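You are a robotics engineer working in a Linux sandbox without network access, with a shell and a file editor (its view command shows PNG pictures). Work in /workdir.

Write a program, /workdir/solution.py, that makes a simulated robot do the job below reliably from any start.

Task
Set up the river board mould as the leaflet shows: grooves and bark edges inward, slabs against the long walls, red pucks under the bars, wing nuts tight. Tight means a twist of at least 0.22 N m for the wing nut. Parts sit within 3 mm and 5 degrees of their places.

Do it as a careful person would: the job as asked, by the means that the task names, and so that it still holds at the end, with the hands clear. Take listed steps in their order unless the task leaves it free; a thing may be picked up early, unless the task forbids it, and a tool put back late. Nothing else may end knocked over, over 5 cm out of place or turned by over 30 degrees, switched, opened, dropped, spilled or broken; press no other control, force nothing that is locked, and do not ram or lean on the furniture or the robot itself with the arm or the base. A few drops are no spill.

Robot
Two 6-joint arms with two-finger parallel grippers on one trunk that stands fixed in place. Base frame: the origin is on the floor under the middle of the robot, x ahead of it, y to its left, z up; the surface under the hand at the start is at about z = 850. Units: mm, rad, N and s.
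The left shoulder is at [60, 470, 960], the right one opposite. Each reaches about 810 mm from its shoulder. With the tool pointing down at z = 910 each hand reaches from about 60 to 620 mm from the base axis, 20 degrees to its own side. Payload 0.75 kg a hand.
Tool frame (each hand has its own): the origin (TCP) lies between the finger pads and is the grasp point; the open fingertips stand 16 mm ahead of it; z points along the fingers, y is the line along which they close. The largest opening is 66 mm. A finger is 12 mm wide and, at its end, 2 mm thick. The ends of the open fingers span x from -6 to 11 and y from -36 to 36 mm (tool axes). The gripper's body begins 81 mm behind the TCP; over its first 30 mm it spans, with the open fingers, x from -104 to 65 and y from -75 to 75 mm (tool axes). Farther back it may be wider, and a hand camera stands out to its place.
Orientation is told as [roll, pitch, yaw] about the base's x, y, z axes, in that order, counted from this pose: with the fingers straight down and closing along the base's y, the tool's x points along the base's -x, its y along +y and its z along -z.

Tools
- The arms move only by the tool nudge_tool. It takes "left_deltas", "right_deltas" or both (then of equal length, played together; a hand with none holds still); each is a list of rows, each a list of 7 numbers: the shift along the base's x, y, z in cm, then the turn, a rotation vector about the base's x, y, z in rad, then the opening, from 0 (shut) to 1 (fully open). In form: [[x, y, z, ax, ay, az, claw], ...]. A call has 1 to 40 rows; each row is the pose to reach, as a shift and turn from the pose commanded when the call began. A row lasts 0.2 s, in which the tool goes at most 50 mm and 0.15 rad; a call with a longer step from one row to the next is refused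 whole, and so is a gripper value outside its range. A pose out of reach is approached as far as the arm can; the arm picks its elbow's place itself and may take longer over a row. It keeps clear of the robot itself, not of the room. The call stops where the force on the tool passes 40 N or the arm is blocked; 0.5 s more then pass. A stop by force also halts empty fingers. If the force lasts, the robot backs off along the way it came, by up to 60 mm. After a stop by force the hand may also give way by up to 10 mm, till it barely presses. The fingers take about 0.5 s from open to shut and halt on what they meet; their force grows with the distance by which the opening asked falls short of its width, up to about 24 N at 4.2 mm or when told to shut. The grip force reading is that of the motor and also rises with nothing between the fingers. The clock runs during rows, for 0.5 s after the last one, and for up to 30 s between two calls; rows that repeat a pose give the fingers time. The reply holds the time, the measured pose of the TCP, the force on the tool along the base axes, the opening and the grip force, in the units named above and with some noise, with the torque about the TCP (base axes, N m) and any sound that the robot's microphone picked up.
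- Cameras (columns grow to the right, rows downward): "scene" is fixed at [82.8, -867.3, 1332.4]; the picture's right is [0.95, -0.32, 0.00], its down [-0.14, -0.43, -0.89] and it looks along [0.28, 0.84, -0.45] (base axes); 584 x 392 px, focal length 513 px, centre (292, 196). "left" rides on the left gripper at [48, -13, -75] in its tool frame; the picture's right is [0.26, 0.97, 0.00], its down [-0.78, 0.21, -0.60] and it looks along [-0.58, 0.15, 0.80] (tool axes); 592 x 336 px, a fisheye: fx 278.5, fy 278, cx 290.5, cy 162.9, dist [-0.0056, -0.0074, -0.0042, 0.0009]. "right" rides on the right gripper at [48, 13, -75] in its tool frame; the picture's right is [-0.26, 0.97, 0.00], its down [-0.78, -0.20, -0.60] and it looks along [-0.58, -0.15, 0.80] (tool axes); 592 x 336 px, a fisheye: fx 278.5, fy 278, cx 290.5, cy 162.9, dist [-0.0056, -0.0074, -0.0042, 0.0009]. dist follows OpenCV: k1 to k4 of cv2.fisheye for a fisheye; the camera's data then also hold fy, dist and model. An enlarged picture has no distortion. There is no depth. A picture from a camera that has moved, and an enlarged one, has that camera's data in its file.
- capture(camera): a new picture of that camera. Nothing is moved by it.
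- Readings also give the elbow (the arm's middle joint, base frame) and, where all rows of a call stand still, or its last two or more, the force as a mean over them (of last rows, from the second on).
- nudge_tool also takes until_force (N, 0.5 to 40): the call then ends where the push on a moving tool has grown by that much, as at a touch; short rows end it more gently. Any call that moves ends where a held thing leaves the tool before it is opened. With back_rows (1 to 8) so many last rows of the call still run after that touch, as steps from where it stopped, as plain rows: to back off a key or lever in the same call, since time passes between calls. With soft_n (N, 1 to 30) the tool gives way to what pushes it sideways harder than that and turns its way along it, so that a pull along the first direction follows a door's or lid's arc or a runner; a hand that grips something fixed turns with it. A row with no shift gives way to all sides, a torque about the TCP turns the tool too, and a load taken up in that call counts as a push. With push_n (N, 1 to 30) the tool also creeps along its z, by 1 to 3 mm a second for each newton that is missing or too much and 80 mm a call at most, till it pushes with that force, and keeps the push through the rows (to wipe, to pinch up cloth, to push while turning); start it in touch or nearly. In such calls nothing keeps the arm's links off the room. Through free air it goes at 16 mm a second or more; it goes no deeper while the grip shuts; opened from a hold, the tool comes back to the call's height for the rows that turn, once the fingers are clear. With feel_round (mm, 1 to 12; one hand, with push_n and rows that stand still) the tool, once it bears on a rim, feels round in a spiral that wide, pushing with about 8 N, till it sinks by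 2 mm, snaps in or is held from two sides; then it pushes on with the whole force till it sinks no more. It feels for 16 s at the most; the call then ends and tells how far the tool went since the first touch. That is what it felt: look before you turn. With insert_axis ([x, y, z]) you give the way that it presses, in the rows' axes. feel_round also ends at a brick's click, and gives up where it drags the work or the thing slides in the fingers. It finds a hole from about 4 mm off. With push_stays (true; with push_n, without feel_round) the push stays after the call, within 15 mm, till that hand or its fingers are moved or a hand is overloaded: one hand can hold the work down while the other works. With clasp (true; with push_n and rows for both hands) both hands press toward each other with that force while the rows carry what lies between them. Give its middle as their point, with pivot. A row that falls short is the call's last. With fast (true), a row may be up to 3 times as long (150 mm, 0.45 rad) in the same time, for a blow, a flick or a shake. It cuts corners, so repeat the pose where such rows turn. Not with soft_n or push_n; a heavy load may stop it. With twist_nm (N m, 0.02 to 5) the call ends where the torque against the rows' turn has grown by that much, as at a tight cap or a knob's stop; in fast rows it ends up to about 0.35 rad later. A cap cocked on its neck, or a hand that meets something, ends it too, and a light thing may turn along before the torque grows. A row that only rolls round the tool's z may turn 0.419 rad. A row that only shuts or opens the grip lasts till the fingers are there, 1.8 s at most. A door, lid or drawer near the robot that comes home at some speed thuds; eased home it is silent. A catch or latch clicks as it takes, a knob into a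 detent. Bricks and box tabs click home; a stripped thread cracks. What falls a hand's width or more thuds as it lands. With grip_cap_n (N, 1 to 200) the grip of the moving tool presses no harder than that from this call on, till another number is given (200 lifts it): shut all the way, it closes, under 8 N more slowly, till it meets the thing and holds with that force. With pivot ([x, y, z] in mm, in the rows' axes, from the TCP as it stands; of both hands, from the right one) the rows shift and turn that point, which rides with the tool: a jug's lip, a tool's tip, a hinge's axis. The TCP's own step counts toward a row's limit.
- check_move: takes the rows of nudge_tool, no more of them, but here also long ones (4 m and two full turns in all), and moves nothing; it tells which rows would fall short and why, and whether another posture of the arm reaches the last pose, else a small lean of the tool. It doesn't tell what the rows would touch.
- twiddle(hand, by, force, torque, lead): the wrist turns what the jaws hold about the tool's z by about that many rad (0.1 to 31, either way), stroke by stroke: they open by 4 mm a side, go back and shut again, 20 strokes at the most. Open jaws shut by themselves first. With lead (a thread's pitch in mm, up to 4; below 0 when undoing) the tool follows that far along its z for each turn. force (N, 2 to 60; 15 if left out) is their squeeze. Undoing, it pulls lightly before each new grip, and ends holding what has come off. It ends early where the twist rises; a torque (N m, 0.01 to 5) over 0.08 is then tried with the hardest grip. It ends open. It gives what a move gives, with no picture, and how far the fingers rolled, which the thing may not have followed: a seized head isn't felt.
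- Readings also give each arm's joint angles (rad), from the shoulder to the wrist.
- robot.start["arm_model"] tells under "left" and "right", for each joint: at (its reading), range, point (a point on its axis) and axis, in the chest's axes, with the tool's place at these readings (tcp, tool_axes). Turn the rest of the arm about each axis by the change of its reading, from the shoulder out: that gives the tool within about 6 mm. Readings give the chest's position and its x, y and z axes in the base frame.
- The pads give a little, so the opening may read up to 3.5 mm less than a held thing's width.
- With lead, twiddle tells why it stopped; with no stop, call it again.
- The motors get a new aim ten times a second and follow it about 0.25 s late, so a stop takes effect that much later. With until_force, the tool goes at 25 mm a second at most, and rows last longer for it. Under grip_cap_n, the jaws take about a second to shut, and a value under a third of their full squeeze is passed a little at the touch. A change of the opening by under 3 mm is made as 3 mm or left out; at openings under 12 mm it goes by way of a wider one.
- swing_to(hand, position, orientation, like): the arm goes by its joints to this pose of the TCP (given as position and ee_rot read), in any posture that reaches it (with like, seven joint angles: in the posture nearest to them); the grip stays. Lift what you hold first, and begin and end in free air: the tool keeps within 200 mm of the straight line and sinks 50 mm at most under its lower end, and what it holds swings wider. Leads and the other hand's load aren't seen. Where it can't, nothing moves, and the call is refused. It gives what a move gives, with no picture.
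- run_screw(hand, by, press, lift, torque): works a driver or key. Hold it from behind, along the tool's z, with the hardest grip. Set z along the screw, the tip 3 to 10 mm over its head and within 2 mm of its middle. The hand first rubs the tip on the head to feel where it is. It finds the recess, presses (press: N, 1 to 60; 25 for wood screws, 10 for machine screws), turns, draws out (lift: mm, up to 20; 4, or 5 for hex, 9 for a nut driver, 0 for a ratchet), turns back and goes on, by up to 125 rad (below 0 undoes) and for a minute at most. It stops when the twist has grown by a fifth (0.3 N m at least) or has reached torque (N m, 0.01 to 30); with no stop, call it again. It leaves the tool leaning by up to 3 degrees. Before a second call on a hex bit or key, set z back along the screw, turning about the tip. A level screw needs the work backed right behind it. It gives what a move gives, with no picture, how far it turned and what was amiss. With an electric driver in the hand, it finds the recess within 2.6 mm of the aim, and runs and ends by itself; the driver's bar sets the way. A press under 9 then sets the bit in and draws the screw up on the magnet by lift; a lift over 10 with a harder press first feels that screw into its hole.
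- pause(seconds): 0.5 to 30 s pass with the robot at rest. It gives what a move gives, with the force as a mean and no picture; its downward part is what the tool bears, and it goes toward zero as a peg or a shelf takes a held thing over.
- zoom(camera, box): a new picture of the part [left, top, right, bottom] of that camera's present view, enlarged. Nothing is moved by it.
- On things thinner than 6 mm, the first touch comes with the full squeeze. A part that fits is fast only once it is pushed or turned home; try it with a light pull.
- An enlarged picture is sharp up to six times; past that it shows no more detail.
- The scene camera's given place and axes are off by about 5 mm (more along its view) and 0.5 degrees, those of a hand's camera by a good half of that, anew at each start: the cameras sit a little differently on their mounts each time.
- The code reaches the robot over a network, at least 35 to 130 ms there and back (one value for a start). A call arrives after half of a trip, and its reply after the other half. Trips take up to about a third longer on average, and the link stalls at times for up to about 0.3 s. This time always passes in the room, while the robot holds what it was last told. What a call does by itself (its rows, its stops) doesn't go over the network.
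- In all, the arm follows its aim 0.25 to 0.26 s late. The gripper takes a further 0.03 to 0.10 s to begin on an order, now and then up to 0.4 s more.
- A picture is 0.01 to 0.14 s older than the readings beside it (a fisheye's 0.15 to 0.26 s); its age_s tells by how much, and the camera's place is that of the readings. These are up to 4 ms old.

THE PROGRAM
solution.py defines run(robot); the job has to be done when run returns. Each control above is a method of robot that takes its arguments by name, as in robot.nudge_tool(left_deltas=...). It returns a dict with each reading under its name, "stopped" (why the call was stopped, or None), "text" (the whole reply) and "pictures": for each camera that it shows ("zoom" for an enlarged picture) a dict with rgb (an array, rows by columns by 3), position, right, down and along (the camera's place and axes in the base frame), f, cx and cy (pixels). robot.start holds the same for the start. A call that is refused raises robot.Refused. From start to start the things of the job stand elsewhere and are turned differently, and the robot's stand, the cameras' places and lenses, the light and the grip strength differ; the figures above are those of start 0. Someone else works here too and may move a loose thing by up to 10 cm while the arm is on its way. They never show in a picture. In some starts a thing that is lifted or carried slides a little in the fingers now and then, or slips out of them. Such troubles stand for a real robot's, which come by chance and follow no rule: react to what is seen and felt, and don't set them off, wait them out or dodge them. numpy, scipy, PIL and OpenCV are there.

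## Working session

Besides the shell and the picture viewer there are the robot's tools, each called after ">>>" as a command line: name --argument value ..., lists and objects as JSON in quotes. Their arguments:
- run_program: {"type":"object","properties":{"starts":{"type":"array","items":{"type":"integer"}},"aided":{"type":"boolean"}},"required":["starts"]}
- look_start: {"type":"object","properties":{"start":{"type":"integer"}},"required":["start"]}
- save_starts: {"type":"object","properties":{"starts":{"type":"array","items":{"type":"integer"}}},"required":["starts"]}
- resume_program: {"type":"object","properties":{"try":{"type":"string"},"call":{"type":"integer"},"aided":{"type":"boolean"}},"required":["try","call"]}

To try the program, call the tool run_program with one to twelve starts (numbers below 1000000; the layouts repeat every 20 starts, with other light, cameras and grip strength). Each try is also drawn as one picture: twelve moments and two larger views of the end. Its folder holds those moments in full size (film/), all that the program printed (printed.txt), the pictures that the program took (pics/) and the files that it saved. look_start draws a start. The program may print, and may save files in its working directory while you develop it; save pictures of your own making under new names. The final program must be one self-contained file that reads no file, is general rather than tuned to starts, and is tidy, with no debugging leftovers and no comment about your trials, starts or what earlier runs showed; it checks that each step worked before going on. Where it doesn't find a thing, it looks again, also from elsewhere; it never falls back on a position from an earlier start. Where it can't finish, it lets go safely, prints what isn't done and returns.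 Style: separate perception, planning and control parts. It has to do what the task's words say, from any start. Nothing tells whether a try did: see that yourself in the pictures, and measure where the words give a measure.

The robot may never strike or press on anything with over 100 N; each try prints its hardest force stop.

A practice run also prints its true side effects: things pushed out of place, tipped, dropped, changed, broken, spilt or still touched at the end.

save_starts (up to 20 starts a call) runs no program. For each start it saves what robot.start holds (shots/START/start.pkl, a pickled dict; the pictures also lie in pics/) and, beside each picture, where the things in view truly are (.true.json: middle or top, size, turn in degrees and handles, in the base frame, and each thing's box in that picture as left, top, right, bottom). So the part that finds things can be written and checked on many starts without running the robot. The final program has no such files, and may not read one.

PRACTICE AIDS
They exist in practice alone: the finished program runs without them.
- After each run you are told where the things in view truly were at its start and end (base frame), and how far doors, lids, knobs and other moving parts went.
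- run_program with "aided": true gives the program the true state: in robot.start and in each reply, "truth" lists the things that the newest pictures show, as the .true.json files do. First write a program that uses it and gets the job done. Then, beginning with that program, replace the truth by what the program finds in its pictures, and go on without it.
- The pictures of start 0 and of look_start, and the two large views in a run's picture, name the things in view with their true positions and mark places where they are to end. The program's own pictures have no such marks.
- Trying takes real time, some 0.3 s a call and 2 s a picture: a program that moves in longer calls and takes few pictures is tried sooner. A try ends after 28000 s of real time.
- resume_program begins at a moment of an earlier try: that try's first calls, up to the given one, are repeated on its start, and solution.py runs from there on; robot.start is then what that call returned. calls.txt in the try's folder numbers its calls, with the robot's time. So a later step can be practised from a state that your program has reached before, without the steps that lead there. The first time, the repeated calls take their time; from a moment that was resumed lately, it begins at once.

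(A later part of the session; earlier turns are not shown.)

```bash
cd /workdir; cat src/d_vision.py src/e_arm.py
```

```text
from c_parts import *
# ======================================================================================
# Perception 1: fitting shapes to the edges in pictures
# ======================================================================================


GAMMA = 2.0


class Frame:
    """Something with a pose that a fit may change: a camera or a body."""

    def __init__(self, T):
        self.T = np.array(T, float)


class Body(Frame):
    def __init__(self, name, shape, T, margin=-0.3):
        super().__init__(T)
        self.name, self.shape, self.margin = name, shape, margin

    @property
    def at(self):
        return self.T[:3, 3]


class View:
    """An undistorted picture. Its screens are the robot's own bodies that may stand in the way."""

    def __init__(self, picture, camera, screens=()):
        self.camera, self.screens = camera, list(screens)
        self.image = cv2.GaussianBlur(picture['rgb'].astype(np.float32), (0, 0), 0.7)
        self.focal, self.centre = picture['f'], np.array([picture['cx'], picture['cy']]) - 0.5
        self.size = np.array(self.image.shape[1::-1])

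    @property
    def eye(self):
        return self.camera.T[:3, 3]

    def project(self, points):
        """Pixels and depths of points in the base frame."""
        local = (points - self.eye) @ self.camera.T[:3, :3]
        return local[..., :2] / np.maximum(local[..., 2:], 1e-3) * self.focal + self.centre, local[..., 2]

    def rays(self, pixels):
        flat = (np.asarray(pixels, float) - self.centre) / self.focal
        return np.concatenate([flat, np.ones_like(flat[..., :1])], -1) @ self.camera.T[:3, :3].T

    def on_level(self, pixels, z):
        rays = self.rays(pixels)
        return self.eye + rays * (z - self.eye[2]) / np.minimum(rays[..., 2:], -1e-3)

    def shows(self, points, border=3):
        pixels, depth = self.project(points)
        return (depth > 15) & ((pixels > border) & (pixels < self.size - 1 - border)).all(-1)

    def hidden(self, points, bodies=()):
        hidden = np.zeros(len(points), bool)
        for body in [*bodies, *self.screens]:
            back = inv(body.T)
            eye, local = apply(back, self.eye), apply(back, points)
            for solid in body.shape.solids:
                hidden |= solid.hides(eye, local, body.margin)
        return hidden

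    def colours(self, pixels):
        pixels = np.asarray(pixels, np.float32)
        return cv2.remap(self.image, pixels[..., 0], pixels[..., 1], cv2.INTER_LINEAR,
                         borderMode=cv2.BORDER_REPLICATE)


def ramp(value, low, high, least=0.0):
    return np.clip((value - low) / (high - low), least, 1)


def warmth(rgb):
    """About 0 for grey and white things and 0.2 or more for the wooden board."""
    return (rgb[..., 0] - rgb[..., 2]) / (rgb[..., 0] + rgb[..., 2] + 20)


def redness(rgb):
    return (rgb[..., 0] - rgb[..., 1]) / (rgb[..., 0] + rgb[..., 1] + 20)


def plausibility(looks, outline, inside, outside):
    """How well the colours on the two sides of each candidate edge suit the material."""
    rise = functools.partial(ramp, least=0.15)
    contrast = np.log((inside.mean(-1) + 8) / (outside.mean(-1) + 8))
    grey = rise(-warmth(inside), -0.22, -0.12)
    rules = {DARK: np.where(outline, rise(-contrast, -0.1, 0.3), 0.15) * grey,
             WHITE: grey * rise(inside.mean(-1), 35, 70),
             METAL: np.maximum(grey, 0.5),
             RED: rise(redness(inside), 0.15, 0.3) * np.where(outline, rise(-redness(outside), -0.4, -0.2), 0.4),
             HOLE: grey * rise(contrast, -0.3, 0.1)}
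    result = np.ones(inside.shape[:-1])
    for look, value in rules.items():
        result = np.where(looks == look, value, result)
    return result


class Edges:
    """The visible edge samples of some bodies in one view, and the picture's edges near them."""

    CANDIDATES = 5

    def __init__(self, view, bodies, others=(), gap=5.0):
        self.view, self.bodies = view, list(bodies)
        rows = [self._facing(view, body, index, gap) for index, body in enumerate(self.bodies)]
        rows = np.vstack([np.zeros((0, 13)), *rows])
        world = self._world(rows[:, 0].astype(int), rows[:, 1:4])
        rows = rows[~view.hidden(world, {*self.bodies, *others})] if len(rows) else rows
        self.owner, self.local = rows[:, 0].astype(int), rows[:, 1:4]
        self.pixels, self.normals = rows[:, 4:6], rows[:, 6:8]
        self.looks, self.outline, self.tangents = rows[:, 8], rows[:, 9] > 0.5, rows[:, 10:]

    @staticmethod
    def _facing(view, body, index, gap):
        seen = body.shape.seen_from(apply(inv(body.T), view.eye), body.T[2, :3])
        seen = seen[view.shows(apply(body.T, seen[:, :3]))]
        pixels, ahead, out = (view.project(apply(body.T, seen[:, :3] + 0.1 * step))[0]
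                              for step in (0, seen[:, 3:6], seen[:, 6:9]))
        normals = unit((ahead - pixels)[:, ::-1] * [1, -1])
        normals *= np.where((normals * (out - pixels)).sum(1) < 0, -1, 1)[:, None]
        cells = np.c_[np.round(pixels / gap), np.round(normals * 1.3)]
        keep = np.sort(np.unique(cells, axis=0, return_index=True)[1])
        return np.c_[np.full(len(seen), index), seen[:, :3], pixels, normals, seen[:, 9:], seen[:, 3:6]][keep]

    def _world(self, owner, local):
        poses = np.array([body.T for body in self.bodies]).reshape(-1, 4, 4)[owner]
        return np.einsum('nij,nj->ni', poses[:, :3, :3], local) + poses[:, :3, 3]

    def __len__(self):
        return len(self.owner)

    @property
    def points(self):
        return self._world(self.owner, self.local)

    def search(self, reach):
        """Find the candidate edges within reach pixels along each sample's normal."""
        offsets = np.arange(-int(reach) - 3, int(reach) + 4)
        along = self.normals[:, ::-1] * [1, -1]
        lines = self.pixels[:, None] + offsets[:, None] * self.normals[:, None]
        strips = np.array([self.view.colours(lines + side * along[:, None]) for side in (-2, 0, 2)])
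        colours = strips.mean(0)
        light = colours ** GAMMA
        across = np.linalg.norm(light[:, 2:] - light[:, :-2], axis=-1)
        low, mid, high = across[:, 1:-3], across[:, 2:-2], across[:, 3:-1]
        step = np.linalg.norm(np.sqrt(colours[:, 4:-2] + 10) - np.sqrt(colours[:, 2:-4] + 10), axis=-1) ** 2
        slant = np.linalg.norm(np.sqrt(strips[2] + 10) - np.sqrt(strips[0] + 10), axis=-1)[:, 3:-3] ** 2
        strength = step / (step + 0.25) * step / (step + slant + 1e-6) * ((mid >= low) & (mid > high))
        strength *= plausibility(self.looks[:, None], self.outline[:, None], colours[:, :-6], colours[:, 6:])
        place = offsets[3:-3] + 0.5 * (low - high) / np.minimum(low - 2 * mid + high, -1e-6)
        best = np.argsort(-strength, 1)[:, :self.CANDIDATES]
        self.strength = np.take_along_axis(strength, best, 1)
        self.found = np.where(self.strength > 0, np.take_along_axis(place, best, 1), 0)

    def linearised(self, frames):
        """Each sample's present offset along its normal, and its rates against the frames' steps."""
        view, points = self.view, self.points
        pixels, depth = view.project(points)
        flat = (pixels - view.centre) / view.focal
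        push = np.c_[self.normals, -(self.normals * flat).sum(1)] @ view.camera.T[:3, :3].T
        push *= (view.focal / depth)[:, None]
        rates = np.zeros((len(self), 6 * len(frames)))
        for i, frame in enumerate(frames):
            if frame is view.camera:
                sign = -np.ones(len(self))
            elif frame in self.bodies:
                sign = self.owner == self.bodies.index(frame)
            else:
                continue
            rates[:, 6 * i:6 * i + 6] = np.c_[push, np.cross(points - frame.T[:3, 3], push)] * sign[:, None]
        return ((pixels - self.pixels) * self.normals).sum(1), rates

    def matched(self, offsets, width):
        """The best candidate's distance from each sample, and its weight."""
        misses = self.found - offsets[:, None]
        weights = self.strength / (1 + (misses / width) ** 2) ** 2
        best = weights.argmax(1)[:, None]
        return np.take_along_axis(misses, best, 1)[:, 0], np.take_along_axis(weights, best, 1)[:, 0]


def spread(shift, turn):
    """A covariance of steps, from the standard deviations of shift (mm) and turn (degrees)."""
    return np.diag(np.r_[np.broadcast_to(shift, 3), np.broadcast_to(turn, 3) * DEG] ** 2)


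def lever(origin, new_origin):
    """Takes a step that is told about one origin to the same step told about another."""
    matrix = np.eye(6)
    matrix[:3, 3:] = np.cross(np.eye(3), np.asarray(new_origin) - origin).T
    return matrix


def own_axes(T):
    """Takes a step that is told in the axes of T to the same step in base axes."""
    return block_diag(T[:3, :3], T[:3, :3])


class Fit:
    """Moves the free frames, within their joint covariance, until the bodies' edges lie on the
    edges in the views. The other bodies only hide things."""

    def __init__(self, views, bodies, frames, covariance, others=(), gap=5.0):
        self.views, self.bodies, self.others, self.gap = views, list(bodies), list(others), gap
        self.frames, self.covariance = list(frames), covariance
        self.priors = [frame.T.copy() for frame in self.frames]
        self.information = self.stiffness = np.linalg.inv(covariance)
        self.edges = []

    def _sample(self, reach=None):
        self.edges = [e for e in (Edges(v, self.bodies, self.others, self.gap) for v in self.views) if len(e)]
        for edges in self.edges:
            rates = edges.linearised(self.frames)[1]
            expected = np.sqrt(np.einsum('ij,jk,ik->i', rates, self.covariance, rates))
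            edges.search(reach or np.clip(2.5 * np.percentile(expected, 80), 6, 70))

    def strayed(self):
        return np.concatenate([step_between(T, frame.T) for T, frame in zip(self.priors, self.frames)])

    def _move(self, steps):
        for frame, step in zip(self.frames, steps.reshape(-1, 6)):
            frame.T = stepped(frame.T, step)

    def hunt(self, tries=700):
        """A wide search by annealed random steps, for starts that are many pixels off."""
        self._sample()
        if not self.edges:
            return self
        rates = np.vstack([e.linearised(self.frames)[1] for e in self.edges])
        found, strength = (np.vstack([getattr(e, name) for e in self.edges]) for name in ('found', 'strength'))
        random = np.random.default_rng(0)
        some = random.permutation(len(rates))[:400]
        rates, found, strength = rates[some], found[some], strength[some]
        grid, strayed = np.arange(-80, 81), self.strayed()
        steps = random.multivariate_normal(-strayed, self.covariance, 2 * tries)
        steps[0] = 0
        scatter = np.median(np.std(steps @ rates.T, 0))
        for width in np.geomspace(max(scatter / 3, 1.6), 1.5, 7):
            table = (strength[..., None] / (1 + ((grid - found[..., None]) / width) ** 2)).max(1)
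            table -= table[:, 60:101].mean(1, keepdims=True) * 0.5
            at = np.clip(np.rint(steps @ rates.T).astype(int) + 80, 0, 160)
            cost = np.einsum('ij,jk,ik->i', steps + strayed, self.stiffness, steps + strayed)
            scores = table[np.arange(len(rates)), at].mean(1) - 0.002 * cost
            elite = steps[np.argsort(-scores)[:tries // 16]]
            jitter = np.linalg.inv(self.stiffness * 2 + rates.T @ rates / len(rates) * (3 / width ** 2))
            steps = np.vstack([elite, np.repeat(elite, 15, 0)
                               + random.multivariate_normal(np.zeros(len(jitter)), jitter, 15 * len(elite))])
        self._move(elite[0])
        return self

    def settle(self, widths=(3.0, 1.5, 1.0)):
        """Robust least squares on the nearest edges."""
        for width in widths:
            self._sample(max(4, 2.5 * width))
            for _ in range(5):
                self.information, pull = self.stiffness.copy(), -self.stiffness @ self.strayed()
                for edges in self.edges:
                    offsets, rates = edges.linearised(self.frames)
                    misses, weights = edges.matched(offsets, width)
                    weights = weights / (2 * width) ** 2
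                    self.information += rates.T @ (rates * weights[:, None])
                    pull += rates.T @ (weights * misses)
                self._move(np.linalg.solve(self.information, pull))
        return self

    def uncertainty(self, frame):
        i = 6 * self.frames.index(frame)
        return np.linalg.inv(self.information)[i:i + 6, i:i + 6]

    def support(self, body=None):
        """The share of the visible samples that found their edge, and their number."""
        hits = [e.matched(e.linearised([])[0], 1.5)[1][[body in (None, e.bodies[i]) for i in e.owner]]
                for e in self.edges]
        hits = np.concatenate(hits) if hits else np.zeros(0)
        return (float(np.minimum(hits / 0.5, 1).mean()) if len(hits) else 0.0), len(hits)
from d_vision import *
# ======================================================================================
# Arm kinematics. Joint angles are told in one convention for both arms: waist, shoulder
# and elbow (positive pitches down), forearm roll, wrist pitch, wrist roll.
# ======================================================================================

JOINTS = [0, 1, 3, 4, 5, 6]
JOINT_AXES = [2, 1, 1, 0, 1, 0]
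FLANGE = rot(-EY * np.pi / 2) @ TOOL_DOWN
LEAST_BEND = 0.27


def axis_turns(axis, angles):
    """Rotation matrices about x, y or z (axis 0, 1 or 2) for an array of angles."""
    R = np.zeros((*np.shape(angles), 3, 3))
    i, j = (axis + 1) % 3, (axis + 2) % 3
    R[..., axis, axis] = 1
    R[..., i, i] = R[..., j, j] = np.cos(angles)
    R[..., j, i] = np.sin(angles)
    R[..., i, j] = -R[..., j, i]
    return R


def pose_from_readings(readings, hand):
    return pose(readings[hand + '_position'],
                Rotation.from_euler('xyz', readings[hand + '_ee_rot']).as_matrix() @ TOOL_DOWN)


def pose_from_picture(picture):
    axes = np.c_[picture['right'], picture['down'], picture['along']]
    return pose(picture['position'], Rotation.from_matrix(axes).as_matrix())


class Chain:
    """An arm as its readings tell it: two links and a spherical wrist."""

    def __init__(self, start, hand):
        model, self.hand = start['arm_model'][hand], hand
        chest = pose(start['chest position'], np.array(start['chest axes']).T)
        points = apply(chest, np.array(model['point'])[JOINTS])
        tool = chest @ pose(model['tcp'], Rotation.from_matrix(np.array(model['tool_axes']).T).as_matrix())
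        self.shoulder = points[1]
        self.lengths = [0, norm(points[2] - points[1]), norm(points[4] - points[2]), 0, 0, norm(tool[:3, 3] - points[4])]
        self.home, self.read_home = self.inverse(tool), np.array(model['at'])[JOINTS]
        axes = np.array(model['axis'])[JOINTS] @ chest[:3, :3].T
        self.signs = np.sign((self.frames(self.home)[2] * axes).sum(1))
        self.limits = np.sort(self.converted(np.array(model['range'])[JOINTS].T), 0)
        self.limits[0, 2], self.limits[0, 4] = LEAST_BEND, 0.2

    def converted(self, read):
        return self.home + self.signs * (read - self.read_home)

    def frames(self, angles):
        """The tool's pose, and each joint's point and axis."""
        R, at, points, axes = np.eye(3), np.broadcast_to(self.shoulder, (*angles.shape[:-1], 3)), [], []
        for i, (axis, length) in enumerate(zip(JOINT_AXES, self.lengths)):
            R = R @ axis_turns(axis, angles[..., i])
            points.append(at)
            axes.append(R[..., axis])
            at = at + R[..., 0] * length
        T = np.tile(np.eye(4), (*angles.shape[:-1], 1, 1))
        T[..., :3, :3], T[..., :3, 3] = R @ FLANGE, at
        return T, np.stack(points, -2), np.stack(axes, -2)

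    def forward(self, angles):
        return self.frames(angles)[0]

    def jacobian(self, angles):
        T, points, axes = self.frames(angles)
        return np.c_[np.cross(axes, T[:3, 3] - points), axes].T

    def wrist(self, T):
        """The wrist's place relative to the shoulder."""
        return T[..., :3, 3] - self.lengths[5] * T[..., :3, 2] - self.shoulder

    def inverse(self, T):
        """Joint angles for tool poses. Out of reach the elbow's bend is negative."""
        upper, fore = self.lengths[1:3]
        wrist = self.wrist(T)
        cosine = ((wrist ** 2).sum(-1) - upper ** 2 - fore ** 2) / (2 * upper * fore)
        bend = np.arccos(np.clip(cosine, -1, 1))
        waist = np.arctan2(wrist[..., 1], wrist[..., 0])
        shoulder = -np.arctan2(wrist[..., 2], np.hypot(wrist[..., 0], wrist[..., 1])) \
            - np.arctan2(fore * np.sin(bend), upper + fore * np.cos(bend))
        R = np.swapaxes(axis_turns(2, waist) @ axis_turns(1, shoulder + bend), -1, -2) @ T[..., :3, :3] @ FLANGE.T
        return np.stack([waist, shoulder, np.where(cosine > 1, 1 - cosine, bend),
                         np.arctan2(R[..., 1, 0], -R[..., 2, 0]), np.arccos(np.clip(R[..., 0, 0], -1, 1)),
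                         np.arctan2(R[..., 0, 1], R[..., 0, 2])], -1)

    def room(self, angles):
        """How far the joint nearest to its limit is from it."""
        return np.minimum(angles - self.limits[0], self.limits[1] - angles).min(-1)

    def angles_from(self, readings):
        """The joint angles that agree best with the joint readings and the tool's pose."""
        angles = self.converted(np.array(readings[self.hand + '_joint angles'])[JOINTS])
        weights = np.repeat([1 / 0.1, 1 / 0.001], 3)
        rates = self.jacobian(angles) * weights[:, None]
        misses = step_between(self.forward(angles), pose_from_readings(readings, self.hand)) * weights
        return angles + np.linalg.solve(rates.T @ rates + np.eye(6) / 0.0007 ** 2, rates.T @ misses)
```

```bash
cd /workdir; cat src/f_scene.py
```

```text
from e_arm import *
# ======================================================================================
# Perception 2: one Kalman filter over the errors of both arms and the poses of all parts
# ======================================================================================


class Hand:
    """Where an arm's tool and camera truly are: its chain, corrected by estimated errors."""

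    JOINT, BASE, WRIST, MOUNT, DRIFT = (slice(a, b) for a, b in ((0, 22), (22, 25), (25, 31), (31, 37), (37, 43)))
    DRIFT_SPREAD = spread(0.35, 0.1)
    PRIOR = block_diag(np.diag((np.r_[1, 1, 1, 2.5, 2.5, 2.5, [0.25] * 6, 0.1, 0.2, 0.4, 0.4, 0.08, 0.15, 0.6, 0.6,
                                      0.25, 0.25] * DEG) ** 2),
                       np.eye(3) * 3.0 ** 2, spread(1.5, 1.0), spread(2.5, 0.3), DRIFT_SPREAD)

    def __init__(self, start, name):
        self.name, self.chain = name, Chain(start, name)
        self.errors = np.zeros(len(self.PRIOR))
        self.given_mount = inv(pose_from_readings(start, name)) @ pose_from_picture(start['pictures'][name])
        self.lens = start['pictures'][name]
        self.part = None
        self.read(start)
        self.drift_angles = self.angles

    def read(self, readings):
        self.angles = self.chain.angles_from(readings)
        self.opening = readings[self.name + '_width']

    def shift(self, step):
        self.errors = self.errors + step

    def _torques(self, frames, mass, centre, last=5):
        _, points, axes = frames
        return (np.cross(centre[..., None, :] - points, -EZ) * axes).sum(-1) * (np.arange(6) <= last) * mass * 0.00981

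    def own_torques(self, angles):
        """What the arm's own weight does to each joint, roughly, in N m."""
        T, points, _ = frames = self.chain.frames(angles)
        return self._torques(frames, 0.8, points[..., 1:3, :].mean(-2), 1) + self._torques(frames, 0.8, points[..., 2:5:2, :].mean(-2), 2) \
            + self._torques(frames, 0.9, apply(T, (-10, 0, -110)))

    def load_torques(self, angles):
        """What the weight of the held part does to each joint, in N m."""
        if not self.part:
            return np.zeros(angles.shape)
        frames = self.chain.frames(angles)
        return self._torques(frames, self.part.kind.mass, apply(frames[0] @ self.part.grip, self.part.shape.centre))

    def _joint_terms(self, angles):
        """What the joints' errors grow with: offsets, angles, own weight, the load, and play in the wrist."""
        own, load = self.own_torques(angles), self.load_torques(angles)
        causes = [(np.ones(angles.shape), 0, 6), (angles - self.chain.home, 0, 6), (own - [0, 6, 4, 0, 0, 0], 1, 5), (load, 1, 5),
                  (np.tanh((own + load) / 0.1), 3, 5)]
        return np.concatenate([(size[..., None] * np.eye(6))[..., first:end] for size, first, end in causes], -1)

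    def fade(self, angles):
        """How much of the error that the last picture left unexplained still holds at these angles."""
        return np.exp(-np.linalg.norm(angles - self.drift_angles, axis=-1) / 0.5)

    def tool_at(self, angles):
        T = self.chain.forward(angles + self._joint_terms(angles) @ self.errors[self.JOINT])
        T = T @ stepped(np.eye(4), self.errors[self.WRIST])
        return stepped(shifted(T, self.errors[self.BASE]), np.multiply.outer(self.fade(angles), self.errors[self.DRIFT]))

    def tool_rates(self, angles):
        terms = self._joint_terms(angles)
        joints = self.chain.jacobian(angles + terms @ self.errors[self.JOINT]) @ terms
        return np.c_[joints, np.eye(6, 3), own_axes(self.tool_at(angles)), np.zeros((6, 6)), np.eye(6) * self.fade(angles)]

    def angles_for(self, T):
        """The joint readings at which the tool is truly at T."""
        angles = self.chain.inverse(T)
        for _ in range(3):
            angles = self.chain.inverse(T @ inv(self.tool_at(angles)) @ self.chain.forward(angles))
        return angles

    @property
    def tool(self):
        return self.tool_at(self.angles)

    @property
    def mount(self):
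        return stepped(self.given_mount, self.errors[self.MOUNT])

    def gripper(self, T=None, opening=None):
        opening = self.opening if opening is None else opening
        return Body('gripper', gripper_shape(round(max(opening, 0), 1)), self.tool if T is None else T)


class Part(Body):
    """A thing of the kit. While a hand holds it, grip is its pose in that tool's frame. Once it is
    in its place, it goes wherever its base goes."""

    def __init__(self, kind, T):
        super().__init__(kind.name, kind.shape, T)
        self.kind, self.hand, self.grip, self.base, self.place = kind, None, None, None, None
        self.setbacks, self.tight = 0, False

    def shift(self, step):
        if self.hand:
            self.grip = stepped(self.grip, step)
        else:
            self.T = stepped(self.T, step)


class Shot(View):
    """A picture of a hand's camera, with the joint angles at which it was taken."""

    def __init__(self, hand, picture):
        super().__init__(picture, Frame(np.eye(4)))
        self.hand, self.opening, self.angles = hand, hand.opening, hand.angles
        self.refresh()

    def refresh(self):
        tool = self.hand.tool_at(self.angles)
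        self.camera.T = tool @ self.hand.mount
        self.screens = [self.hand.gripper(tool, self.opening)]
        return self


class Scene:
    def __init__(self, start):
        self.blocks, self.covariance = {}, np.zeros((0, 0))
        self.hands = [Hand(start, name) for name in ('left', 'right')]
        for hand in self.hands:
            self.reset(hand, Hand.PRIOR)
        self.parts = []

    def reset(self, thing, covariance):
        """Forget what was known about a thing's error, or take a new thing in."""
        if thing not in self.blocks:
            self.blocks[thing] = slice(len(self.covariance), len(self.covariance) + len(covariance))
            self.covariance = block_diag(self.covariance, covariance)
        block = self.blocks[thing]
        self.covariance[block], self.covariance[:, block] = 0, 0
        self.covariance[block, block] = covariance

    def loosen(self, part, covariance, pivot=None):
        """Allow for an unknown step of a part about a pivot, told in the tool's frame if it is held."""
        arm = np.eye(6) if pivot is None else lever(pivot, (part.grip if part.hand else part.T)[:3, 3])
        self.covariance[self.blocks[part], self.blocks[part]] += arm @ covariance @ arm.T

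    def loosen_hand(self, hand, covariance):
        self._renew_drift(hand)
        self.covariance[self._drift_block(hand), self._drift_block(hand)] += covariance

    def add(self, part, covariance):
        self.parts.append(part)
        self.reset(part, covariance)
        return part

    def _tool_rates(self, hand, origin):
        rates = np.zeros((6, len(self.covariance)))
        rates[:, self.blocks[hand]] = lever(hand.tool[:3, 3], origin) @ hand.tool_rates(hand.angles)
        return rates

    def _part_rates(self, part):
        rates = self._tool_rates(part.hand, part.at) if part.hand else np.zeros((6, len(self.covariance)))
        rates[:, self.blocks[part]] = own_axes(part.hand.tool) if part.hand else np.eye(6)
        if part.base:
            rates[:, self.blocks[part.base]] = lever(part.base.at, part.at)
        return rates

    def _redefine(self, part, rates):
        change = np.eye(len(self.covariance))
        change[self.blocks[part]] = rates
        self.covariance = change @ self.covariance @ change.T

    def attach(self, part, hand, grip):
        part.hand, part.grip, part.base, part.place, hand.part = hand, grip, None, None, part
        self.reset(part, spread(0.01, 0.01))
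        self.follow_hands()

    def detach(self, part):
        self.follow_hands()
        self._redefine(part, self._part_rates(part))
        part.hand.part = None
        part.hand = part.grip = None

    def set_level(self, part, T):
        """Take it as known that a part has the height and the tilt of T."""
        centre = apply(part.T, part.shape.centre)
        part.T = turned(part.T, rot_between(part.T[:3, :3] @ T[2, :3], EZ), centre)
        part.T = lifted(part.T, apply(T, part.shape.centre)[2] - centre[2])
        rates = np.zeros((6, len(self.covariance)))
        rates[:, self.blocks[part]] = np.diag([1, 1, 0, 0, 0, 1])
        self._redefine(part, rates)
        self.loosen(part, spread([0, 0, 0.3], [0.15, 0.15, 0]))

    def fix(self, part, base, place, T, play):
        """Take it that a part has been put in a place on its base: at T, give or take the play."""
        part.base, part.place, part.T = base, place, T
        self.reset(part, spread([play, play, 0.25], [0.1, 0.1, 60 * play / part.shape.radius]))

    def free(self, part):
        self._redefine(part, self._part_rates(part))
        part.base = part.place = None

    def remove(self, part):
        if part.hand:
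            self.detach(part)
        self.parts.remove(part)

    def follow_hands(self):
        for hand in self.hands:
            if hand.part:
                hand.part.T = hand.tool @ hand.part.grip

    def _drift_block(self, hand):
        return slice(self.blocks[hand].start + Hand.DRIFT.start, self.blocks[hand].start + Hand.DRIFT.stop)

    def _renew_drift(self, hand):
        fade, block = hand.fade(hand.angles), self._drift_block(hand)
        self.covariance[block] *= fade
        self.covariance[:, block] *= fade
        self.covariance[block, block] += (1 - fade ** 2) * Hand.DRIFT_SPREAD
        hand.errors[Hand.DRIFT] *= fade
        hand.drift_angles = hand.angles

    def catch_up(self, shot):
        """Allow for the hand's way since its last picture. Returns the covariance."""
        self._renew_drift(shot.hand)
        self.follow_hands()
        return self.covariance

    def fit(self, shot, parts=None, fingers=False, wide=False):
        """Fit a shot to the parts and the fingers. Nothing changes until the fit is accepted."""
        hand = shot.hand
        present, hand.angles = hand.angles, shot.angles
        self.catch_up(shot)
        shot.refresh()
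        parts = [p for p in (self.parts if parts is None else parts) if shot.shows(apply(p.T, p.shape.cloud)).any()]
        twins = [Body(p.name, p.shape, p.T) for p in parts]
        rates = [self._tool_rates(hand, shot.eye)] + [self._part_rates(p) for p in parts]
        start = self.blocks[hand].start
        rates[0][:, start + Hand.MOUNT.start:start + Hand.MOUNT.stop] = own_axes(hand.tool)
        if fingers:
            twins.append(shot.screens.pop())
            rates.append(self._tool_rates(hand, twins[-1].at))
        rates = np.vstack(rates)
        flaws = block_diag(spread(0.02, 0.01), *[spread(b.shape.flaw, b.shape.flaw / max(b.shape.radius, 20) / DEG) for b in twins])
        fit = Fit([shot], twins, [shot.camera, *twins], rates @ self.covariance @ rates.T + flaws,
                  [p for p in self.parts if p not in parts])
        fit.gain, fit.twins = self.covariance @ rates.T @ fit.stiffness, dict(zip(parts, twins))
        hand.angles = present
        return (fit.hunt() if wide else fit).settle()

    def accept(self, fit, trust=True):
        """Take a fit's steps over. Without trust they only give a better start for the next fit."""
        change = fit.gain @ fit.strayed()
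        for thing, block in self.blocks.items():
            thing.shift(change[block])
        for part in self.parts:
            if part.base:
                part.shift(lever(part.base.at, part.at) @ change[self.blocks[part.base]])
        if trust:
            self.covariance -= fit.gain @ (fit.covariance - np.linalg.inv(fit.information)) @ fit.gain.T
            self.covariance = (self.covariance + self.covariance.T) / 2
        self.follow_hands()
```

```bash
cd /workdir; cat src/j_motion.py src/k_survey.py
```

```text
from i_plan import *
# ======================================================================================
# Control 1: moving one arm and taking its pictures
# ======================================================================================

DEAD_BAND = np.array([3.0, 17.0, 4.0, 3.0, 6.0, 3.0]) * 1e-3
SLACK = np.array([0.6, 1.0, 1.0, 1.5, 1.5, 2.0]) * 1e-3
OWN_SAG = np.array([0.0, 2.8, 1.5, 0.0, 7.0, 0.0]) * 1e-3
COMPLIANCE = np.array([8.5, 10.0, 5.0, 8.0, 10.0, 10.0]) * 1e-3
MOST_ROWS = 40


class Setback(Exception):
    """A step didn't work, and has to be planned anew."""


def row_lengths(chain, path):
    """The steps along a path of joint angles, as shares of what one row may do."""
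    poses = chain.forward(np.array(path))
    turns = Rotation.from_matrix(poses[1:, :3, :3] @ np.swapaxes(poses[:-1, :3, :3], 1, 2)).magnitude()
    return np.maximum(np.linalg.norm(np.diff(poses[:, :3, 3], axis=0), axis=1) / 50, turns / 0.15)


def paced(chain, path, speed):
    """Rows of joint angles along a path, easing in and out. Speed is the share of a row's limit."""
    travelled = np.r_[0, np.cumsum(row_lengths(chain, path) + 1e-6)]
    for count in itertools.count(1):
        pace = np.minimum(np.minimum(np.arange(count), np.arange(count)[::-1]) + 1, 3)
        if pace.max() / pace.sum() * travelled[-1] <= speed:
            stations = np.cumsum(pace) / pace.sum() * travelled[-1]
            return np.array([np.interp(stations, travelled, column) for column in path.T]).T


class Arm:
    """The joints rest anywhere within a dead band round their command, so the command leads
    each joint by the band on the side that it is to move to. It also makes up for a load that it bears."""

    def __init__(self, robot, scene, hand):
        self.robot, self.scene, self.hand, self.chain = robot, scene, hand, hand.chain
        self.bias, self.claw, self.bearing, self.reply, self.parked = np.zeros(6), 1.0, False, robot.start, False
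        self.resync()

    def offsets(self, angles):
        """By how much the command has to differ from the angles at which the arm is to rest."""
        return self.bias - self.hand.own_torques(angles) * OWN_SAG - self.hand.load_torques(angles) * COMPLIANCE * self.bearing

    def resync(self):
        """Guess the command from where the arm rests."""
        self.aim, self.side, self.doubt = self.hand.angles, np.zeros(6), 0.005 ** 2
        self.command = self.aim + self.offsets(self.aim)

    def take(self, reply):
        self.reply = reply
        for hand in self.scene.hands:
            hand.read(reply)
        self.scene.follow_hands()
        return reply['stopped']

    def send(self, commands, **options):
        """Play commanded joint angles as rows. Returns whether a stop that the options ask for came."""
        self.parked, path = False, np.array([self.command, *commands])
        poses = self.chain.forward(path)
        poses = [poses[0]] + [blend(A, B, share) for A, B, length in zip(poses, poses[1:], row_lengths(self.chain, path))
                              for share in np.linspace(0, 1, int(length * 1.03) + 2)[1:]]
        for first in range(0, len(poses) - 1, MOST_ROWS):
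            deltas = [[*(step_between(poses[first], T) * np.repeat([0.1, 1], 3)).tolist(), float(self.claw)]
                      for T in poses[first + 1:first + 1 + MOST_ROWS]]
            if self.take(self.robot.nudge_tool(**{self.hand.name + '_deltas': deltas}, **options)):
                self.resync()
                if not options:
                    raise Setback(self.reply['stopped'])
                return True
        self.command = path[-1]
        record(self)
        return False

    def follow(self, rows, free=True, hold=1, **options):
        """Lead the joints through rows of wanted angles. A free move teaches the arm its bias and
        ends in the middle of the dead band, where nothing creeps. Other moves go on from the last aim."""
        rows = np.array(rows)
        turning = start = self.hand.angles if free else self.aim
        offsets, leads = self.offsets(rows), []
        for row in rows:
            moving = np.abs(row - turning) > SLACK
            self.side, turning = np.where(moving, np.sign(row - turning), self.side), np.where(moving, row, turning)
            leads.append(DEAD_BAND * self.side)
        commands = list(rows + offsets + leads)
        if self.send(commands + commands[-1:] * hold + [commands[-1] - 0.8 * leads[-1]] * free, **options):
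            return True
        self.aim = rows[-1]
        if free:
            self.doubt += (0.003 * norm(rows[-1] - start)) ** 2 + 0.001 ** 2
            gain = self.doubt / (self.doubt + 0.003 ** 2)
            learned = gain * (rows[-1] - self.hand.angles)
            self.bias, self.doubt = self.bias + learned, self.doubt * (1 - gain)
            self.aim, self.side = rows[-1] - learned + 0.2 * leads[-1], np.zeros(6)
        return False

    def glide(self, path, speed=0.7, **options):
        """Go along a path of joint angles."""
        path = [self.hand.angles if options.get('free', True) else self.aim, *path]
        dense = np.vstack([np.linspace(a, b, int(norm(b - a) / 0.05) + 2)[:-1] for a, b in zip(path, path[1:])] + path[-1:])
        return self.follow(paced(self.chain, dense, speed), **options)

    def through(self, poses, speed=0.2, **options):
        """Take the tool straight from pose to pose."""
        path, start = [], self.hand.tool if options.get('free', True) else self.hand.tool_at(self.aim)
        for T in poses:
            step = step_between(start, T)
            path += list(stepped(start, np.linspace(0, 1, int(norm(step * np.repeat([1, 150], 3)) / 15) + 2)[1:, None] * step))
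            start = T
        return self.glide(self.reachable(np.array(path)), speed, **options)

    def dip(self, depth):
        """Lower the tool by the shoulder alone, which keeps it best in line."""
        self.follow([self.aim + np.eye(6)[1] * depth / norm((self.hand.tool[:3, 3] - self.chain.shoulder)[:2])], free=False, hold=2)

    def slide(self, direction, most, lag=3.5, first=2.5):
        """Go on in a direction till the tool stays behind its aim, as at a touch. Returns how far the aim went."""
        start, origin = self.hand.tool_at(self.aim), self.hand.tool[:3, 3]
        for way in np.arange(max(first, lag), most + lag + 2.5, 2.5):
            self.through([shifted(start, direction * way)], 0.1, free=False)
            gone = (self.hand.tool[:3, 3] - origin) @ direction
            trace('      slide', way, round(gone, 1))
            if way - gone > lag:
                break
        way = min(way, gone + 1.5)
        self.through([shifted(start, direction * way)], 0.1, free=False)
        return way

    def relax(self):
        """Stop pressing on what the tool touches."""
        self.aim, self.side = self.hand.angles, np.zeros(6)
        self.follow([self.aim], free=False)

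    def reachable(self, T):
        """Joint angles for tool poses, kept within the joints' ranges."""
        return np.clip(self.hand.angles + wrap(self.hand.angles_for(T) - self.hand.angles), *self.chain.limits)

    def rise(self, height, speed=0.2, **options):
        return self.glide(raised_angles(self.hand, np.tile(self.hand.angles, (4, 1)), np.linspace(0, height, 5)[1:]), speed, **options)

    def misses(self, T, points):
        """How far points of the tool are from where they would be with the tool at T."""
        return apply(T, points) - apply(self.hand.tool, points)

    def home_in(self, T, tolerance, points=TIP[None], height=1.5, tries=6):
        """Correct until points of the tool are over their places at the pose T. Returns how far off they stay."""
        for attempt in range(tries + 1):
            misses, turn = self.misses(T, points), norm(step_between(self.hand.tool, T)[3:])
            trace('      home', attempt, misses.ravel(), round(turn / DEG, 1))
            off, slack = np.linalg.norm(misses[:, :2], axis=1).max(), 1 + attempt / tries / 2
            if attempt == tries or (off < tolerance * slack and np.abs(misses[:, 2]).max() < height * slack and turn < 1.2 * DEG * slack):
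                return off
            self.follow([self.reachable(T)])

    def set_opening(self, opening, **options):
        self.claw = np.clip(opening / FULL_OPENING, 0, 1)
        return self.send([self.command] * 2, **options)

    def shoot_wide(self):
        return Shot(self.hand, self.robot.zoom(camera=self.hand.name, box=[100, 0, 492, 220])['pictures']['zoom'])

    def shoot(self, points, least=130):
        """An enlarged picture that shows these points, at least so many pixels to each side."""
        lens, local = self.hand.lens, apply(inv(self.hand.tool @ self.hand.mount), np.atleast_2d(points))
        off_axis = np.arctan2(np.linalg.norm(local[:, :2], axis=1), local[:, 2])
        size = np.array(lens['rgb'].shape[1::-1])
        pixels = np.clip(unit(local[:, :2]) * off_axis[:, None] * lens['f'] + [lens['cx'], lens['cy']],
                         [size[0] * 0.15, 0], [size[0] * 0.85, size[1]])
        middle = (pixels.min(0) + pixels.max(0)) / 2
        half = np.maximum(np.ptp(pixels, axis=0) / 2 + 10, least)
        box = np.r_[np.maximum(middle - half, 0), np.minimum(middle + half, size)]
        reply = self.robot.zoom(camera=self.hand.name, box=box.tolist())
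        return Shot(self.hand, reply['pictures']['zoom'])

    @property
    def parking(self):
        return self.chain.inverse(pose(self.chain.shoulder * [1, 1.02, 1] + [200, 0, 140], TOOL_DOWN))

    def park(self):
        self.glide([self.parking])
        self.parked = True
from j_motion import *
# ======================================================================================
# Control 2: the first look round
# ======================================================================================

FIRST_LOOKS = [(400, -40, 0), (400, -20, 80), (470, -120, 0), (400, 60, 30), (330, -100, -30)]
BOARD_LOOKS = {'right': [(130, 190, 300, 45), (300, 140, 300, 0), (420, 150, 260, 0), (430, 10, 260, 0), (400, 30, 280, -70),
                         (270, -20, 320, 0)],
               'left': [(0, 0, 320, 0), (-20, 20, 300, -80), (-60, 190, 300, -50), (-270, 170, 320, 0), (-240, 0, 320, 0),
                        (-350, 60, 320, -80), (-460, -20, 320, 0), (-480, 170, 320, 0), (-600, 60, 320, 0), (-560, 80, 320, 75)]}
SEARCH_ORDER = [LONG, CLAMP, WALNUT_SLAB, ASH_SLAB, PUCK, END, WASHER, NUT]


class Survey:
    def __init__(self, scene, arms):
        self.scene, self.arms, self.shots = scene, arms, []
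        self.plate = None

    def look(self, arm, target, distance, yaw):
        arm.glide(viewpoints(arm.hand, target, distance, yaw * DEG)[:1], hold=2)
        self.shots.append(arm.shoot_wide())
        learn(self.scene, self.shots[-1], [], fingers=True)

    def refreshed(self):
        return [shot.refresh() for shot in self.shots]

    def settle_on_plate(self, shots):
        for shot in shots:
            if len(Edges(shot.refresh(), [self.plate])) > 120:
                self.scene.accept(self.scene.fit(shot, wide=True), trust=False)
                learn(self.scene, shot)

    def run(self):
        left, right = self.arms
        left.park()
        for count, (x, y, yaw) in enumerate(FIRST_LOOKS, 1):
            self.look(right, np.array([x, y, TABLE_Z + 20]), 320, yaw)
            if count >= 3:
                score, T = find_plate(self.refreshed())
                trace('plate', score, T[:3, 3], heading(T[:3, 0]) / DEG)
                if score > 0.5:
                    break
        self.plate = self.scene.add(Part(BASE_PLATE, T), spread([25, 25, 0.02], [0.02, 0.02, 5]))
        self.settle_on_plate(self.shots)
        for arm in (right, left):
            for x, y, distance, yaw in BOARD_LOOKS[arm.hand.name]:
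                self.look(arm, apply(self.plate.T, (x, y, -10)), distance, yaw)
                self.settle_on_plate(self.shots[-1:])
            arm.park()
        self.find_parts()

    def find_parts(self):
        board = self.plate.at[2] - PLATE_HEIGHT
        for kind in SEARCH_ORDER:
            xs, ys = ((-720, 490), (-110, 260)) if kind is END else BOARD
            region = apply(self.plate.T, box_corners(xs, ys, (0,)))
            for body in seek(kind, self.refreshed(), region, [board + h for h in kind.heights], list(self.scene.parts), kind.count):
                part = Part(kind, body.T)
                self.scene.add(part, resting_spread(part))
            if kind in (ASH_SLAB, WASHER):
                for shot in self.shots:
                    learn(self.scene, shot)
```

```bash
cd /workdir; cat src/l_work.py
```

```text
from k_survey import *
# ======================================================================================
# Control 3: looking, travelling, picking up and putting down
# ======================================================================================


class Lost(Setback):
    """A part isn't where it was thought to be."""

    def __init__(self, part):
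        super().__init__(f'lost a {part.name}')
        self.part = part

    def __reduce__(self):  # dev
        return Lost, (self.part,)  # dev


def squared_up(grip, point, closing):
    """A part's pose in the tool's frame once the pads have turned it square and centred it."""
    closing, point = grip[:3, :3] @ closing, apply(grip, point)
    return shifted(turned(grip, rot_between(closing, EY * np.sign(closing[1])), point), -EY * point[1])


def slack(part, size):
    """The covariance and pivot of a step that a part may have made, in the fingers or on what it stands on."""
    if part.hand:
        return spread(np.array([1.2, 0.03, 1.2]) * size, np.array([0.1, 1.5 if part.shape.radius > 50 else 3, 0.1]) * size), TIP
    return spread([size, size, 0], [0, 0, size * 50 / part.shape.radius]), apply(part.T, part.shape.centre)


class Worker:
    def __init__(self, scene, arms, plate):
        self.scene, self.arms, self.plate = scene, {arm.hand: arm for arm in arms}, plate
        self.taken_at, self.taken_width = None, 0

    def relief(self, placed_only=False):
        return Relief(self.plate.T, [p for p in self.scene.parts if p.place or p is self.plate or not (p.hand or placed_only)])

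    def jostled(self, size):
        """Allow for the mould's having been pushed by about size mm."""
        self.scene.loosen(self.plate, *slack(self.plate, size))
        for part in self.scene.parts:
            if part.place:
                self.scene.loosen(part, *slack(part, min(size / 4, 0.3)))

    def loaded_arm(self):
        return next((arm for arm in self.arms.values() if arm.hand.part), None)

    def fitted(self, shot, part):
        """A fit without the other parts that the shot doesn't bear out, and the support of each."""
        fit = self.scene.fit(shot, fingers=shot.opening > 5, wide=True)
        supports = {p: evenly_supported(fit, twin) for p, twin in fit.twins.items() if fit.support(twin)[1] >= 12}
        astray = [p for p, support in supports.items() if support < 0.25 and p is not part]
        if astray:
            fit = self.scene.fit(shot, [p for p in fit.twins if p not in astray], shot.opening > 5, True)
        trace('   fit', shot.hand.name, np.round(fit.support(), 2), fit.strayed()[:6] * [1, 1, 1, 57, 57, 57], [f'{p.name} {s:.2f}' for p, s in supports.items()])
        return fit, evenly_supported(fit, fit.twins[part]) if part in fit.twins else 0.0

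    def observe(self, arm, part, size, points=None):
        """Learn from a picture of a part that may have moved by about size mm. Where that doesn't
        fit, wider steps are tried, and turns in the fingers. Returns whether the part was seen."""
        corners = apply(part.T, part.shape.corners)
        shot = arm.shoot(corners if points is None else np.vstack([corners, points]), 110)
        before, grip, was, best = self.scene.catch_up(shot), part.grip, part.T, None
        swings = np.array([7, -7, 14, -14] if part.hand else []) * (1 if part.shape.radius > 50 else 2)
        for size, swing in [(size, 0), (4, 0), *((4, swing) for swing in swings)]:
            self.scene.covariance = before.copy()
            part.grip = turned(grip, rot(EY * swing * DEG), TIP) if part.hand else None
            self.scene.loosen(part, *slack(part, size))
            if size > 3:
                self.scene.loosen_hand(arm.hand, spread(0.8, 0.2))
            fit, support = self.fitted(shot, part)
            if best is None or support > best[1] + (0.2 if best[1] > 0.4 else 0.1):
                best = fit, support, self.scene.covariance, part.grip
            if best[1] > (0.55 if swing or size > 3 else 0.66):
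                break
        fit, support, self.scene.covariance, part.grip = best
        self.scene.follow_hands()
        if support > 0.4:
            self.scene.accept(fit)
            trace('   saw', part.name, round(support, 2), step_between(was, part.T) * [1, 1, 1, 57, 57, 57])
        snapshot(shot.refresh(), self.scene.parts + shot.screens, 'see')
        return support > 0.4

    def travel(self, arm, goal, opening=None, gap=22):
        """Go over everything to the joint angles goal, once the other arm is out of the way."""
        relief = self.relief()
        for other in self.arms.values():
            if other is not arm and not other.parked:
                self.park(other)
        arm.claw = arm.claw if opening is None else opening / FULL_OPENING
        arm.glide(route(arm.hand, relief, goal, tool_cloud(arm.hand, opening), gap), 0.55 if arm.hand.part else 0.75, hold=2)

    def park(self, arm):
        arm.glide(route(arm.hand, self.relief(), arm.parking, tool_cloud(arm.hand)))
        arm.parked = True

    def hover_height(self, arm, tool, opening, gap):
        return max(self.relief().rise(apply(tool, tool_cloud(arm.hand, opening)), 9), 0) + gap

    def hover(self, arm, tool, opening, gap):
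        """The joint angles at which the tool is clear of everything, over the given pose."""
        return raised_angles(arm.hand, arm.hand.angles_for(tool), self.hover_height(arm, tool, opening, gap))

    def pick(self, move):
        arm, hand, part = self.arms[move.hand], move.hand, move.part
        small = part.shape.radius < 50
        self.travel(arm, self.hover(arm, part.T @ move.grasp, move.opening, 22), move.opening)
        expected = part.T
        if not self.observe(arm, part, 0.7):
            raise Lost(part)
        if norm(step_between(expected, part.T) * np.repeat([1, part.shape.radius * bool(part.kind.period)], 3)) > 6:
            raise Setback('the part lies otherwise than planned for')
        tool = part.T @ turned(move.grasp, rot_z(0 if part.kind.period else -step_between(expected, part.T)[5]), np.zeros(3))
        height = self.hover_height(arm, tool, move.opening, 12)
        arm.home_in(hand.tool_at(self.hover(arm, tool, move.opening, 12)), 2.5, height=7, tries=4)
        arm.through([lifted(tool, 1)])
        if arm.misses(tool, TIP)[2] < -9:
            raise Setback('the fingers are blocked')
        arm.home_in(tool, 1.2 if small else 2.0, height=1.5 if small else 2.5, tries=5)
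        if part.kind is WASHER and self.relief().rise(apply(tool, gripper_clouds(round(move.opening))[0]), 0) > -1:
            arm.dip(3)
        skew = np.arcsin(min(norm(np.cross(part.T[:3, :3] @ move.closing, hand.tool[:3, 1])), 1)) / DEG
        arm.set_opening(0)
        trace('   shut', hand.opening, move.width, 'skew', round(skew, 1))
        if abs(hand.opening - move.width + 0.5) > 3.5:
            arm.set_opening(move.opening)
            self.scene.loosen(part, *slack(part, 3))
            raise Setback('the fingers missed')
        self.scene.attach(part, hand, squared_up(inv(hand.tool) @ part.T, move.point, move.closing))
        self.scene.loosen(part, spread([1 + skew / 15, 0.4, 1 + skew / 6], [1.5 if small else 0.4, 1 + skew / 10, 1.5 if small else 0.4]), TIP)
        arm.bearing, self.taken_at, self.taken_width = True, hand.tool, hand.opening
        arm.rise(height + 10)
        self.check_load(arm, 1)

    def holds(self, arm):
        return abs(arm.hand.opening - self.taken_width) < 5

    def check_load(self, arm, slip, points=None):
        """See how the held part sits, as it may have slid in the fingers."""
        part = arm.hand.part
        if not self.holds(arm) or not self.observe(arm, part, slip, points):
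            raise Lost(part)

    def put(self, place, stopovers=None):
        """Put the held part in its place, or else down in one of the given poses."""
        arm = self.loaded_arm()
        hand, part = arm.hand, arm.hand.part
        way, entry = WAYS[part.kind], place.entry if place else 10
        T, cost = best_release(hand, self.relief(), place.poses(self.plate.T) if place else alike(part.kind, stopovers).reshape(-1, 4, 4), entry + 5)
        trace('   release cost', cost)
        if not np.isfinite(cost):
            raise Setback('the grip does not suit the place')
        local = inv(self.plate.T) @ T
        targets = apply(lifted(T, entry), way.keys)
        over = hand.tool_at(self.hover(arm, T @ inv(part.grip), None, 18))
        if place:
            over = lookout(hand, over, targets)
        self.travel(arm, self.hover(arm, over, None, max(0, 18 + self.relief().rise(apply(over, tool_cloud(hand)), 9))))
        self.check_load(arm, 1, targets)
        if place and part.kind is not PUCK:
            self.lead_in(arm, place, local)
        else:
            tool = lifted(self.plate.T @ local, 4) @ inv(part.grip)
            arm.through([hand.tool_at(self.hover(arm, tool, None, 10)), lifted(tool, 3)])
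            self.check_load(arm, 0.3)
            arm.home_in(lifted(self.plate.T @ local, 3) @ inv(part.grip), way.tolerance if place else 2.5, apply(part.grip, way.keys), 2, 8)
        self.set_down(arm, local)
        self.let_go(arm, place, local)

    def sinking(self, arm, T):
        """How far both ends of the held part are below where they would be at the pose T."""
        part = arm.hand.part
        misses = arm.misses(T @ inv(part.grip), apply(part.grip, WAYS[part.kind].keys))
        trace('      misses', misses.ravel())
        return misses[:, 2].min()

    def lead_in(self, arm, place, local):
        """Start the held part into its place."""
        hand, part, way = arm.hand, arm.hand.part, WAYS[arm.hand.part.kind]

        def entry():
            return lifted(self.plate.T @ local, place.entry)

        def tool(row, signs):
            return way.pose(entry(), row, *signs) @ inv(part.grip)

        choices = sorted(itertools.product((1, -1), repeat=2), key=lambda signs: strain(hand.chain, hand.angles_for(tool(way.start, signs))))
        for attempt in range(5):
            signs = choices[attempt // 2]
            arm.through([hand.tool_at(self.hover(arm, tool(way.start, signs), None, 6)), lifted(tool(way.start, signs), 2)])
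            self.check_load(arm, 0.3)
            arm.home_in(tool(way.start, signs), way.tolerance, apply(part.grip, way.keys), tries=8)
            if len(way.steps):
                self.wedge_in(arm, way, functools.partial(tool, signs=signs))
            else:
                self.peg_in(arm, entry())
            self.jostled(0.7)
            self.check_load(arm, 1)
            if self.sinking(arm, entry()) > (8 if len(way.steps) else 3):
                return
            arm.relax()
            arm.rise(max(self.sinking(arm, entry()), 0) + 12)
            self.check_load(arm, 1)
        raise Setback('found no way in')

    def peg_in(self, arm, entry):
        """Press the held part lightly on the studs, and rub it round on them if it doesn't sink."""
        arm.dip((6 if arm.hand.part.shape.radius > 50 else 4) - self.sinking(arm, entry))
        if 2 < self.sinking(arm, entry) < 4.5:
            arm.dip(4)
        if self.sinking(arm, entry) < 4.5:
            pressed = arm.hand.tool_at(arm.aim)
            arm.through([*shifted(pressed, np.array(SPIRAL)), lifted(pressed, -2)], 0.06, free=False, hold=2)

    def wedge_in(self, arm, way, tool):
        """Dip one corner of the held part into the gap, slide it up to the sides, and level it."""
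        row = way.start
        for step in way.steps:
            if step[2:].any():
                row = row + step
                arm.through([tool(row)], 0.08, free=False)
            else:
                row = row + unit(step) * arm.slide(unit((tool(row + step) - tool(row))[:3, 3]), norm(step))

    def set_down(self, arm, local):
        """Lower the held part straight down to the height of the pose local in the mould's frame, or as
        far as the fingers can go with it."""
        hand, part, T = arm.hand, arm.hand.part, self.plate.T @ local
        T = stepped(T, step_between(T, part.T) * [1, 1, 0, 0, 0, 1])
        fingers = apply(T @ inv(part.grip), gripper_clouds(round(hand.opening + 7))[0])
        T = lifted(T, np.clip(self.relief().rise(fingers, 1.5) + 1, 0, 8))
        arm.through([T @ inv(part.grip)], 0.15, free=False)
        arm.bearing = False
        for depth in (0, 3, 6, 9):
            arm.through([lifted(T, -depth - 1) @ inv(part.grip)], 0.1, free=False)
            if self.sinking(arm, T) > -1.5:
                return
            self.check_load(arm, 1)
            if self.sinking(arm, T) > -1.5:
                return
        raise Setback('the part does not go down')

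    def let_go(self, arm, place, local):
        hand, part = arm.hand, arm.hand.part
        arm.relax()
        self.scene.detach(part)
        self.scene.set_level(part, self.plate.T @ local)
        self.jostled(0.4)
        if place:
            play = WAYS[part.kind].play
            self.scene.fix(part, self.plate, place, part.T if play > 1 else self.plate.T @ local, play)
        arm.set_opening(hand.opening + 7)
        arm.rise(self.hover_height(arm, hand.tool, None, 25))
        if not self.observe(arm, part, 0 if place else 1.5):
            raise Lost(part)
        trace('   placed', step_between(local, inv(self.plate.T) @ part.T) * [1, 1, 1, 57, 57, 57])

    def put_back(self, arm):
        """Let go of a part whose pose in the fingers isn't known, low over the spot that it was taken from."""
        hand, part = arm.hand, arm.hand.part
        tool = lifted(self.taken_at, 3 if part.shape.radius > 50 else 9)
        self.travel(arm, self.hover(arm, tool, None, 30), gap=22 + part.shape.radius / 4)
        arm.home_in(hand.tool_at(self.hover(arm, tool, None, 30)), 4, height=10, tries=2)
        arm.through([tool], 0.1)
        self.drop(arm)

    def drop(self, arm):
        """Open the fingers and take it that the hand is empty."""
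        self.scene.detach(arm.hand.part)
        arm.bearing = False
        arm.set_opening(max(arm.hand.opening + 8, 14))
        arm.rise(50)

    def push(self, slab):
        """Push a slab towards its long wall, with shut fingers at its bark."""
        plan = plan_push(self.scene.hands, self.relief(), self.plate.T, slab)
        if plan is None:
            raise Setback('no hand reaches the bark')
        hand, tool, direction, gap, away = plan
        arm, grip = self.arms[hand], inv(slab.T) @ tool
        self.travel(arm, self.hover(arm, tool, 0, 22), 0)
        if not self.observe(arm, slab, 0.3):
            raise Lost(slab)
        tool = slab.T @ grip
        arm.home_in(hand.tool_at(self.hover(arm, tool, 0, 10)), 2.5, height=7, tries=4)
        arm.through([tool])
        arm.home_in(tool, 2.5, height=2.5, tries=3)
        origin = hand.tool[:3, 3]
        arm.slide(direction, gap + away + 4, lag=5.5, first=gap + away - 6)
        pushed = (hand.tool[:3, 3] - origin) @ direction
        arm.through([shifted(hand.tool, -4 * direction)])
        arm.rise(self.hover_height(arm, hand.tool, None, 30))
        self.scene.fix(slab, self.plate, slab.place, self.plate.T @ shifted(slab.place.T, slab.place.offset / SLAB_GAP * np.clip(gap + away - 6 - pushed, 0.3, gap)), 1.5)
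        self.jostled(1.2)
        if not self.observe(arm, slab, 1):
            raise Lost(slab)
        trace('   pushed', pushed, slab_gaps(self.plate.T, slab))
```

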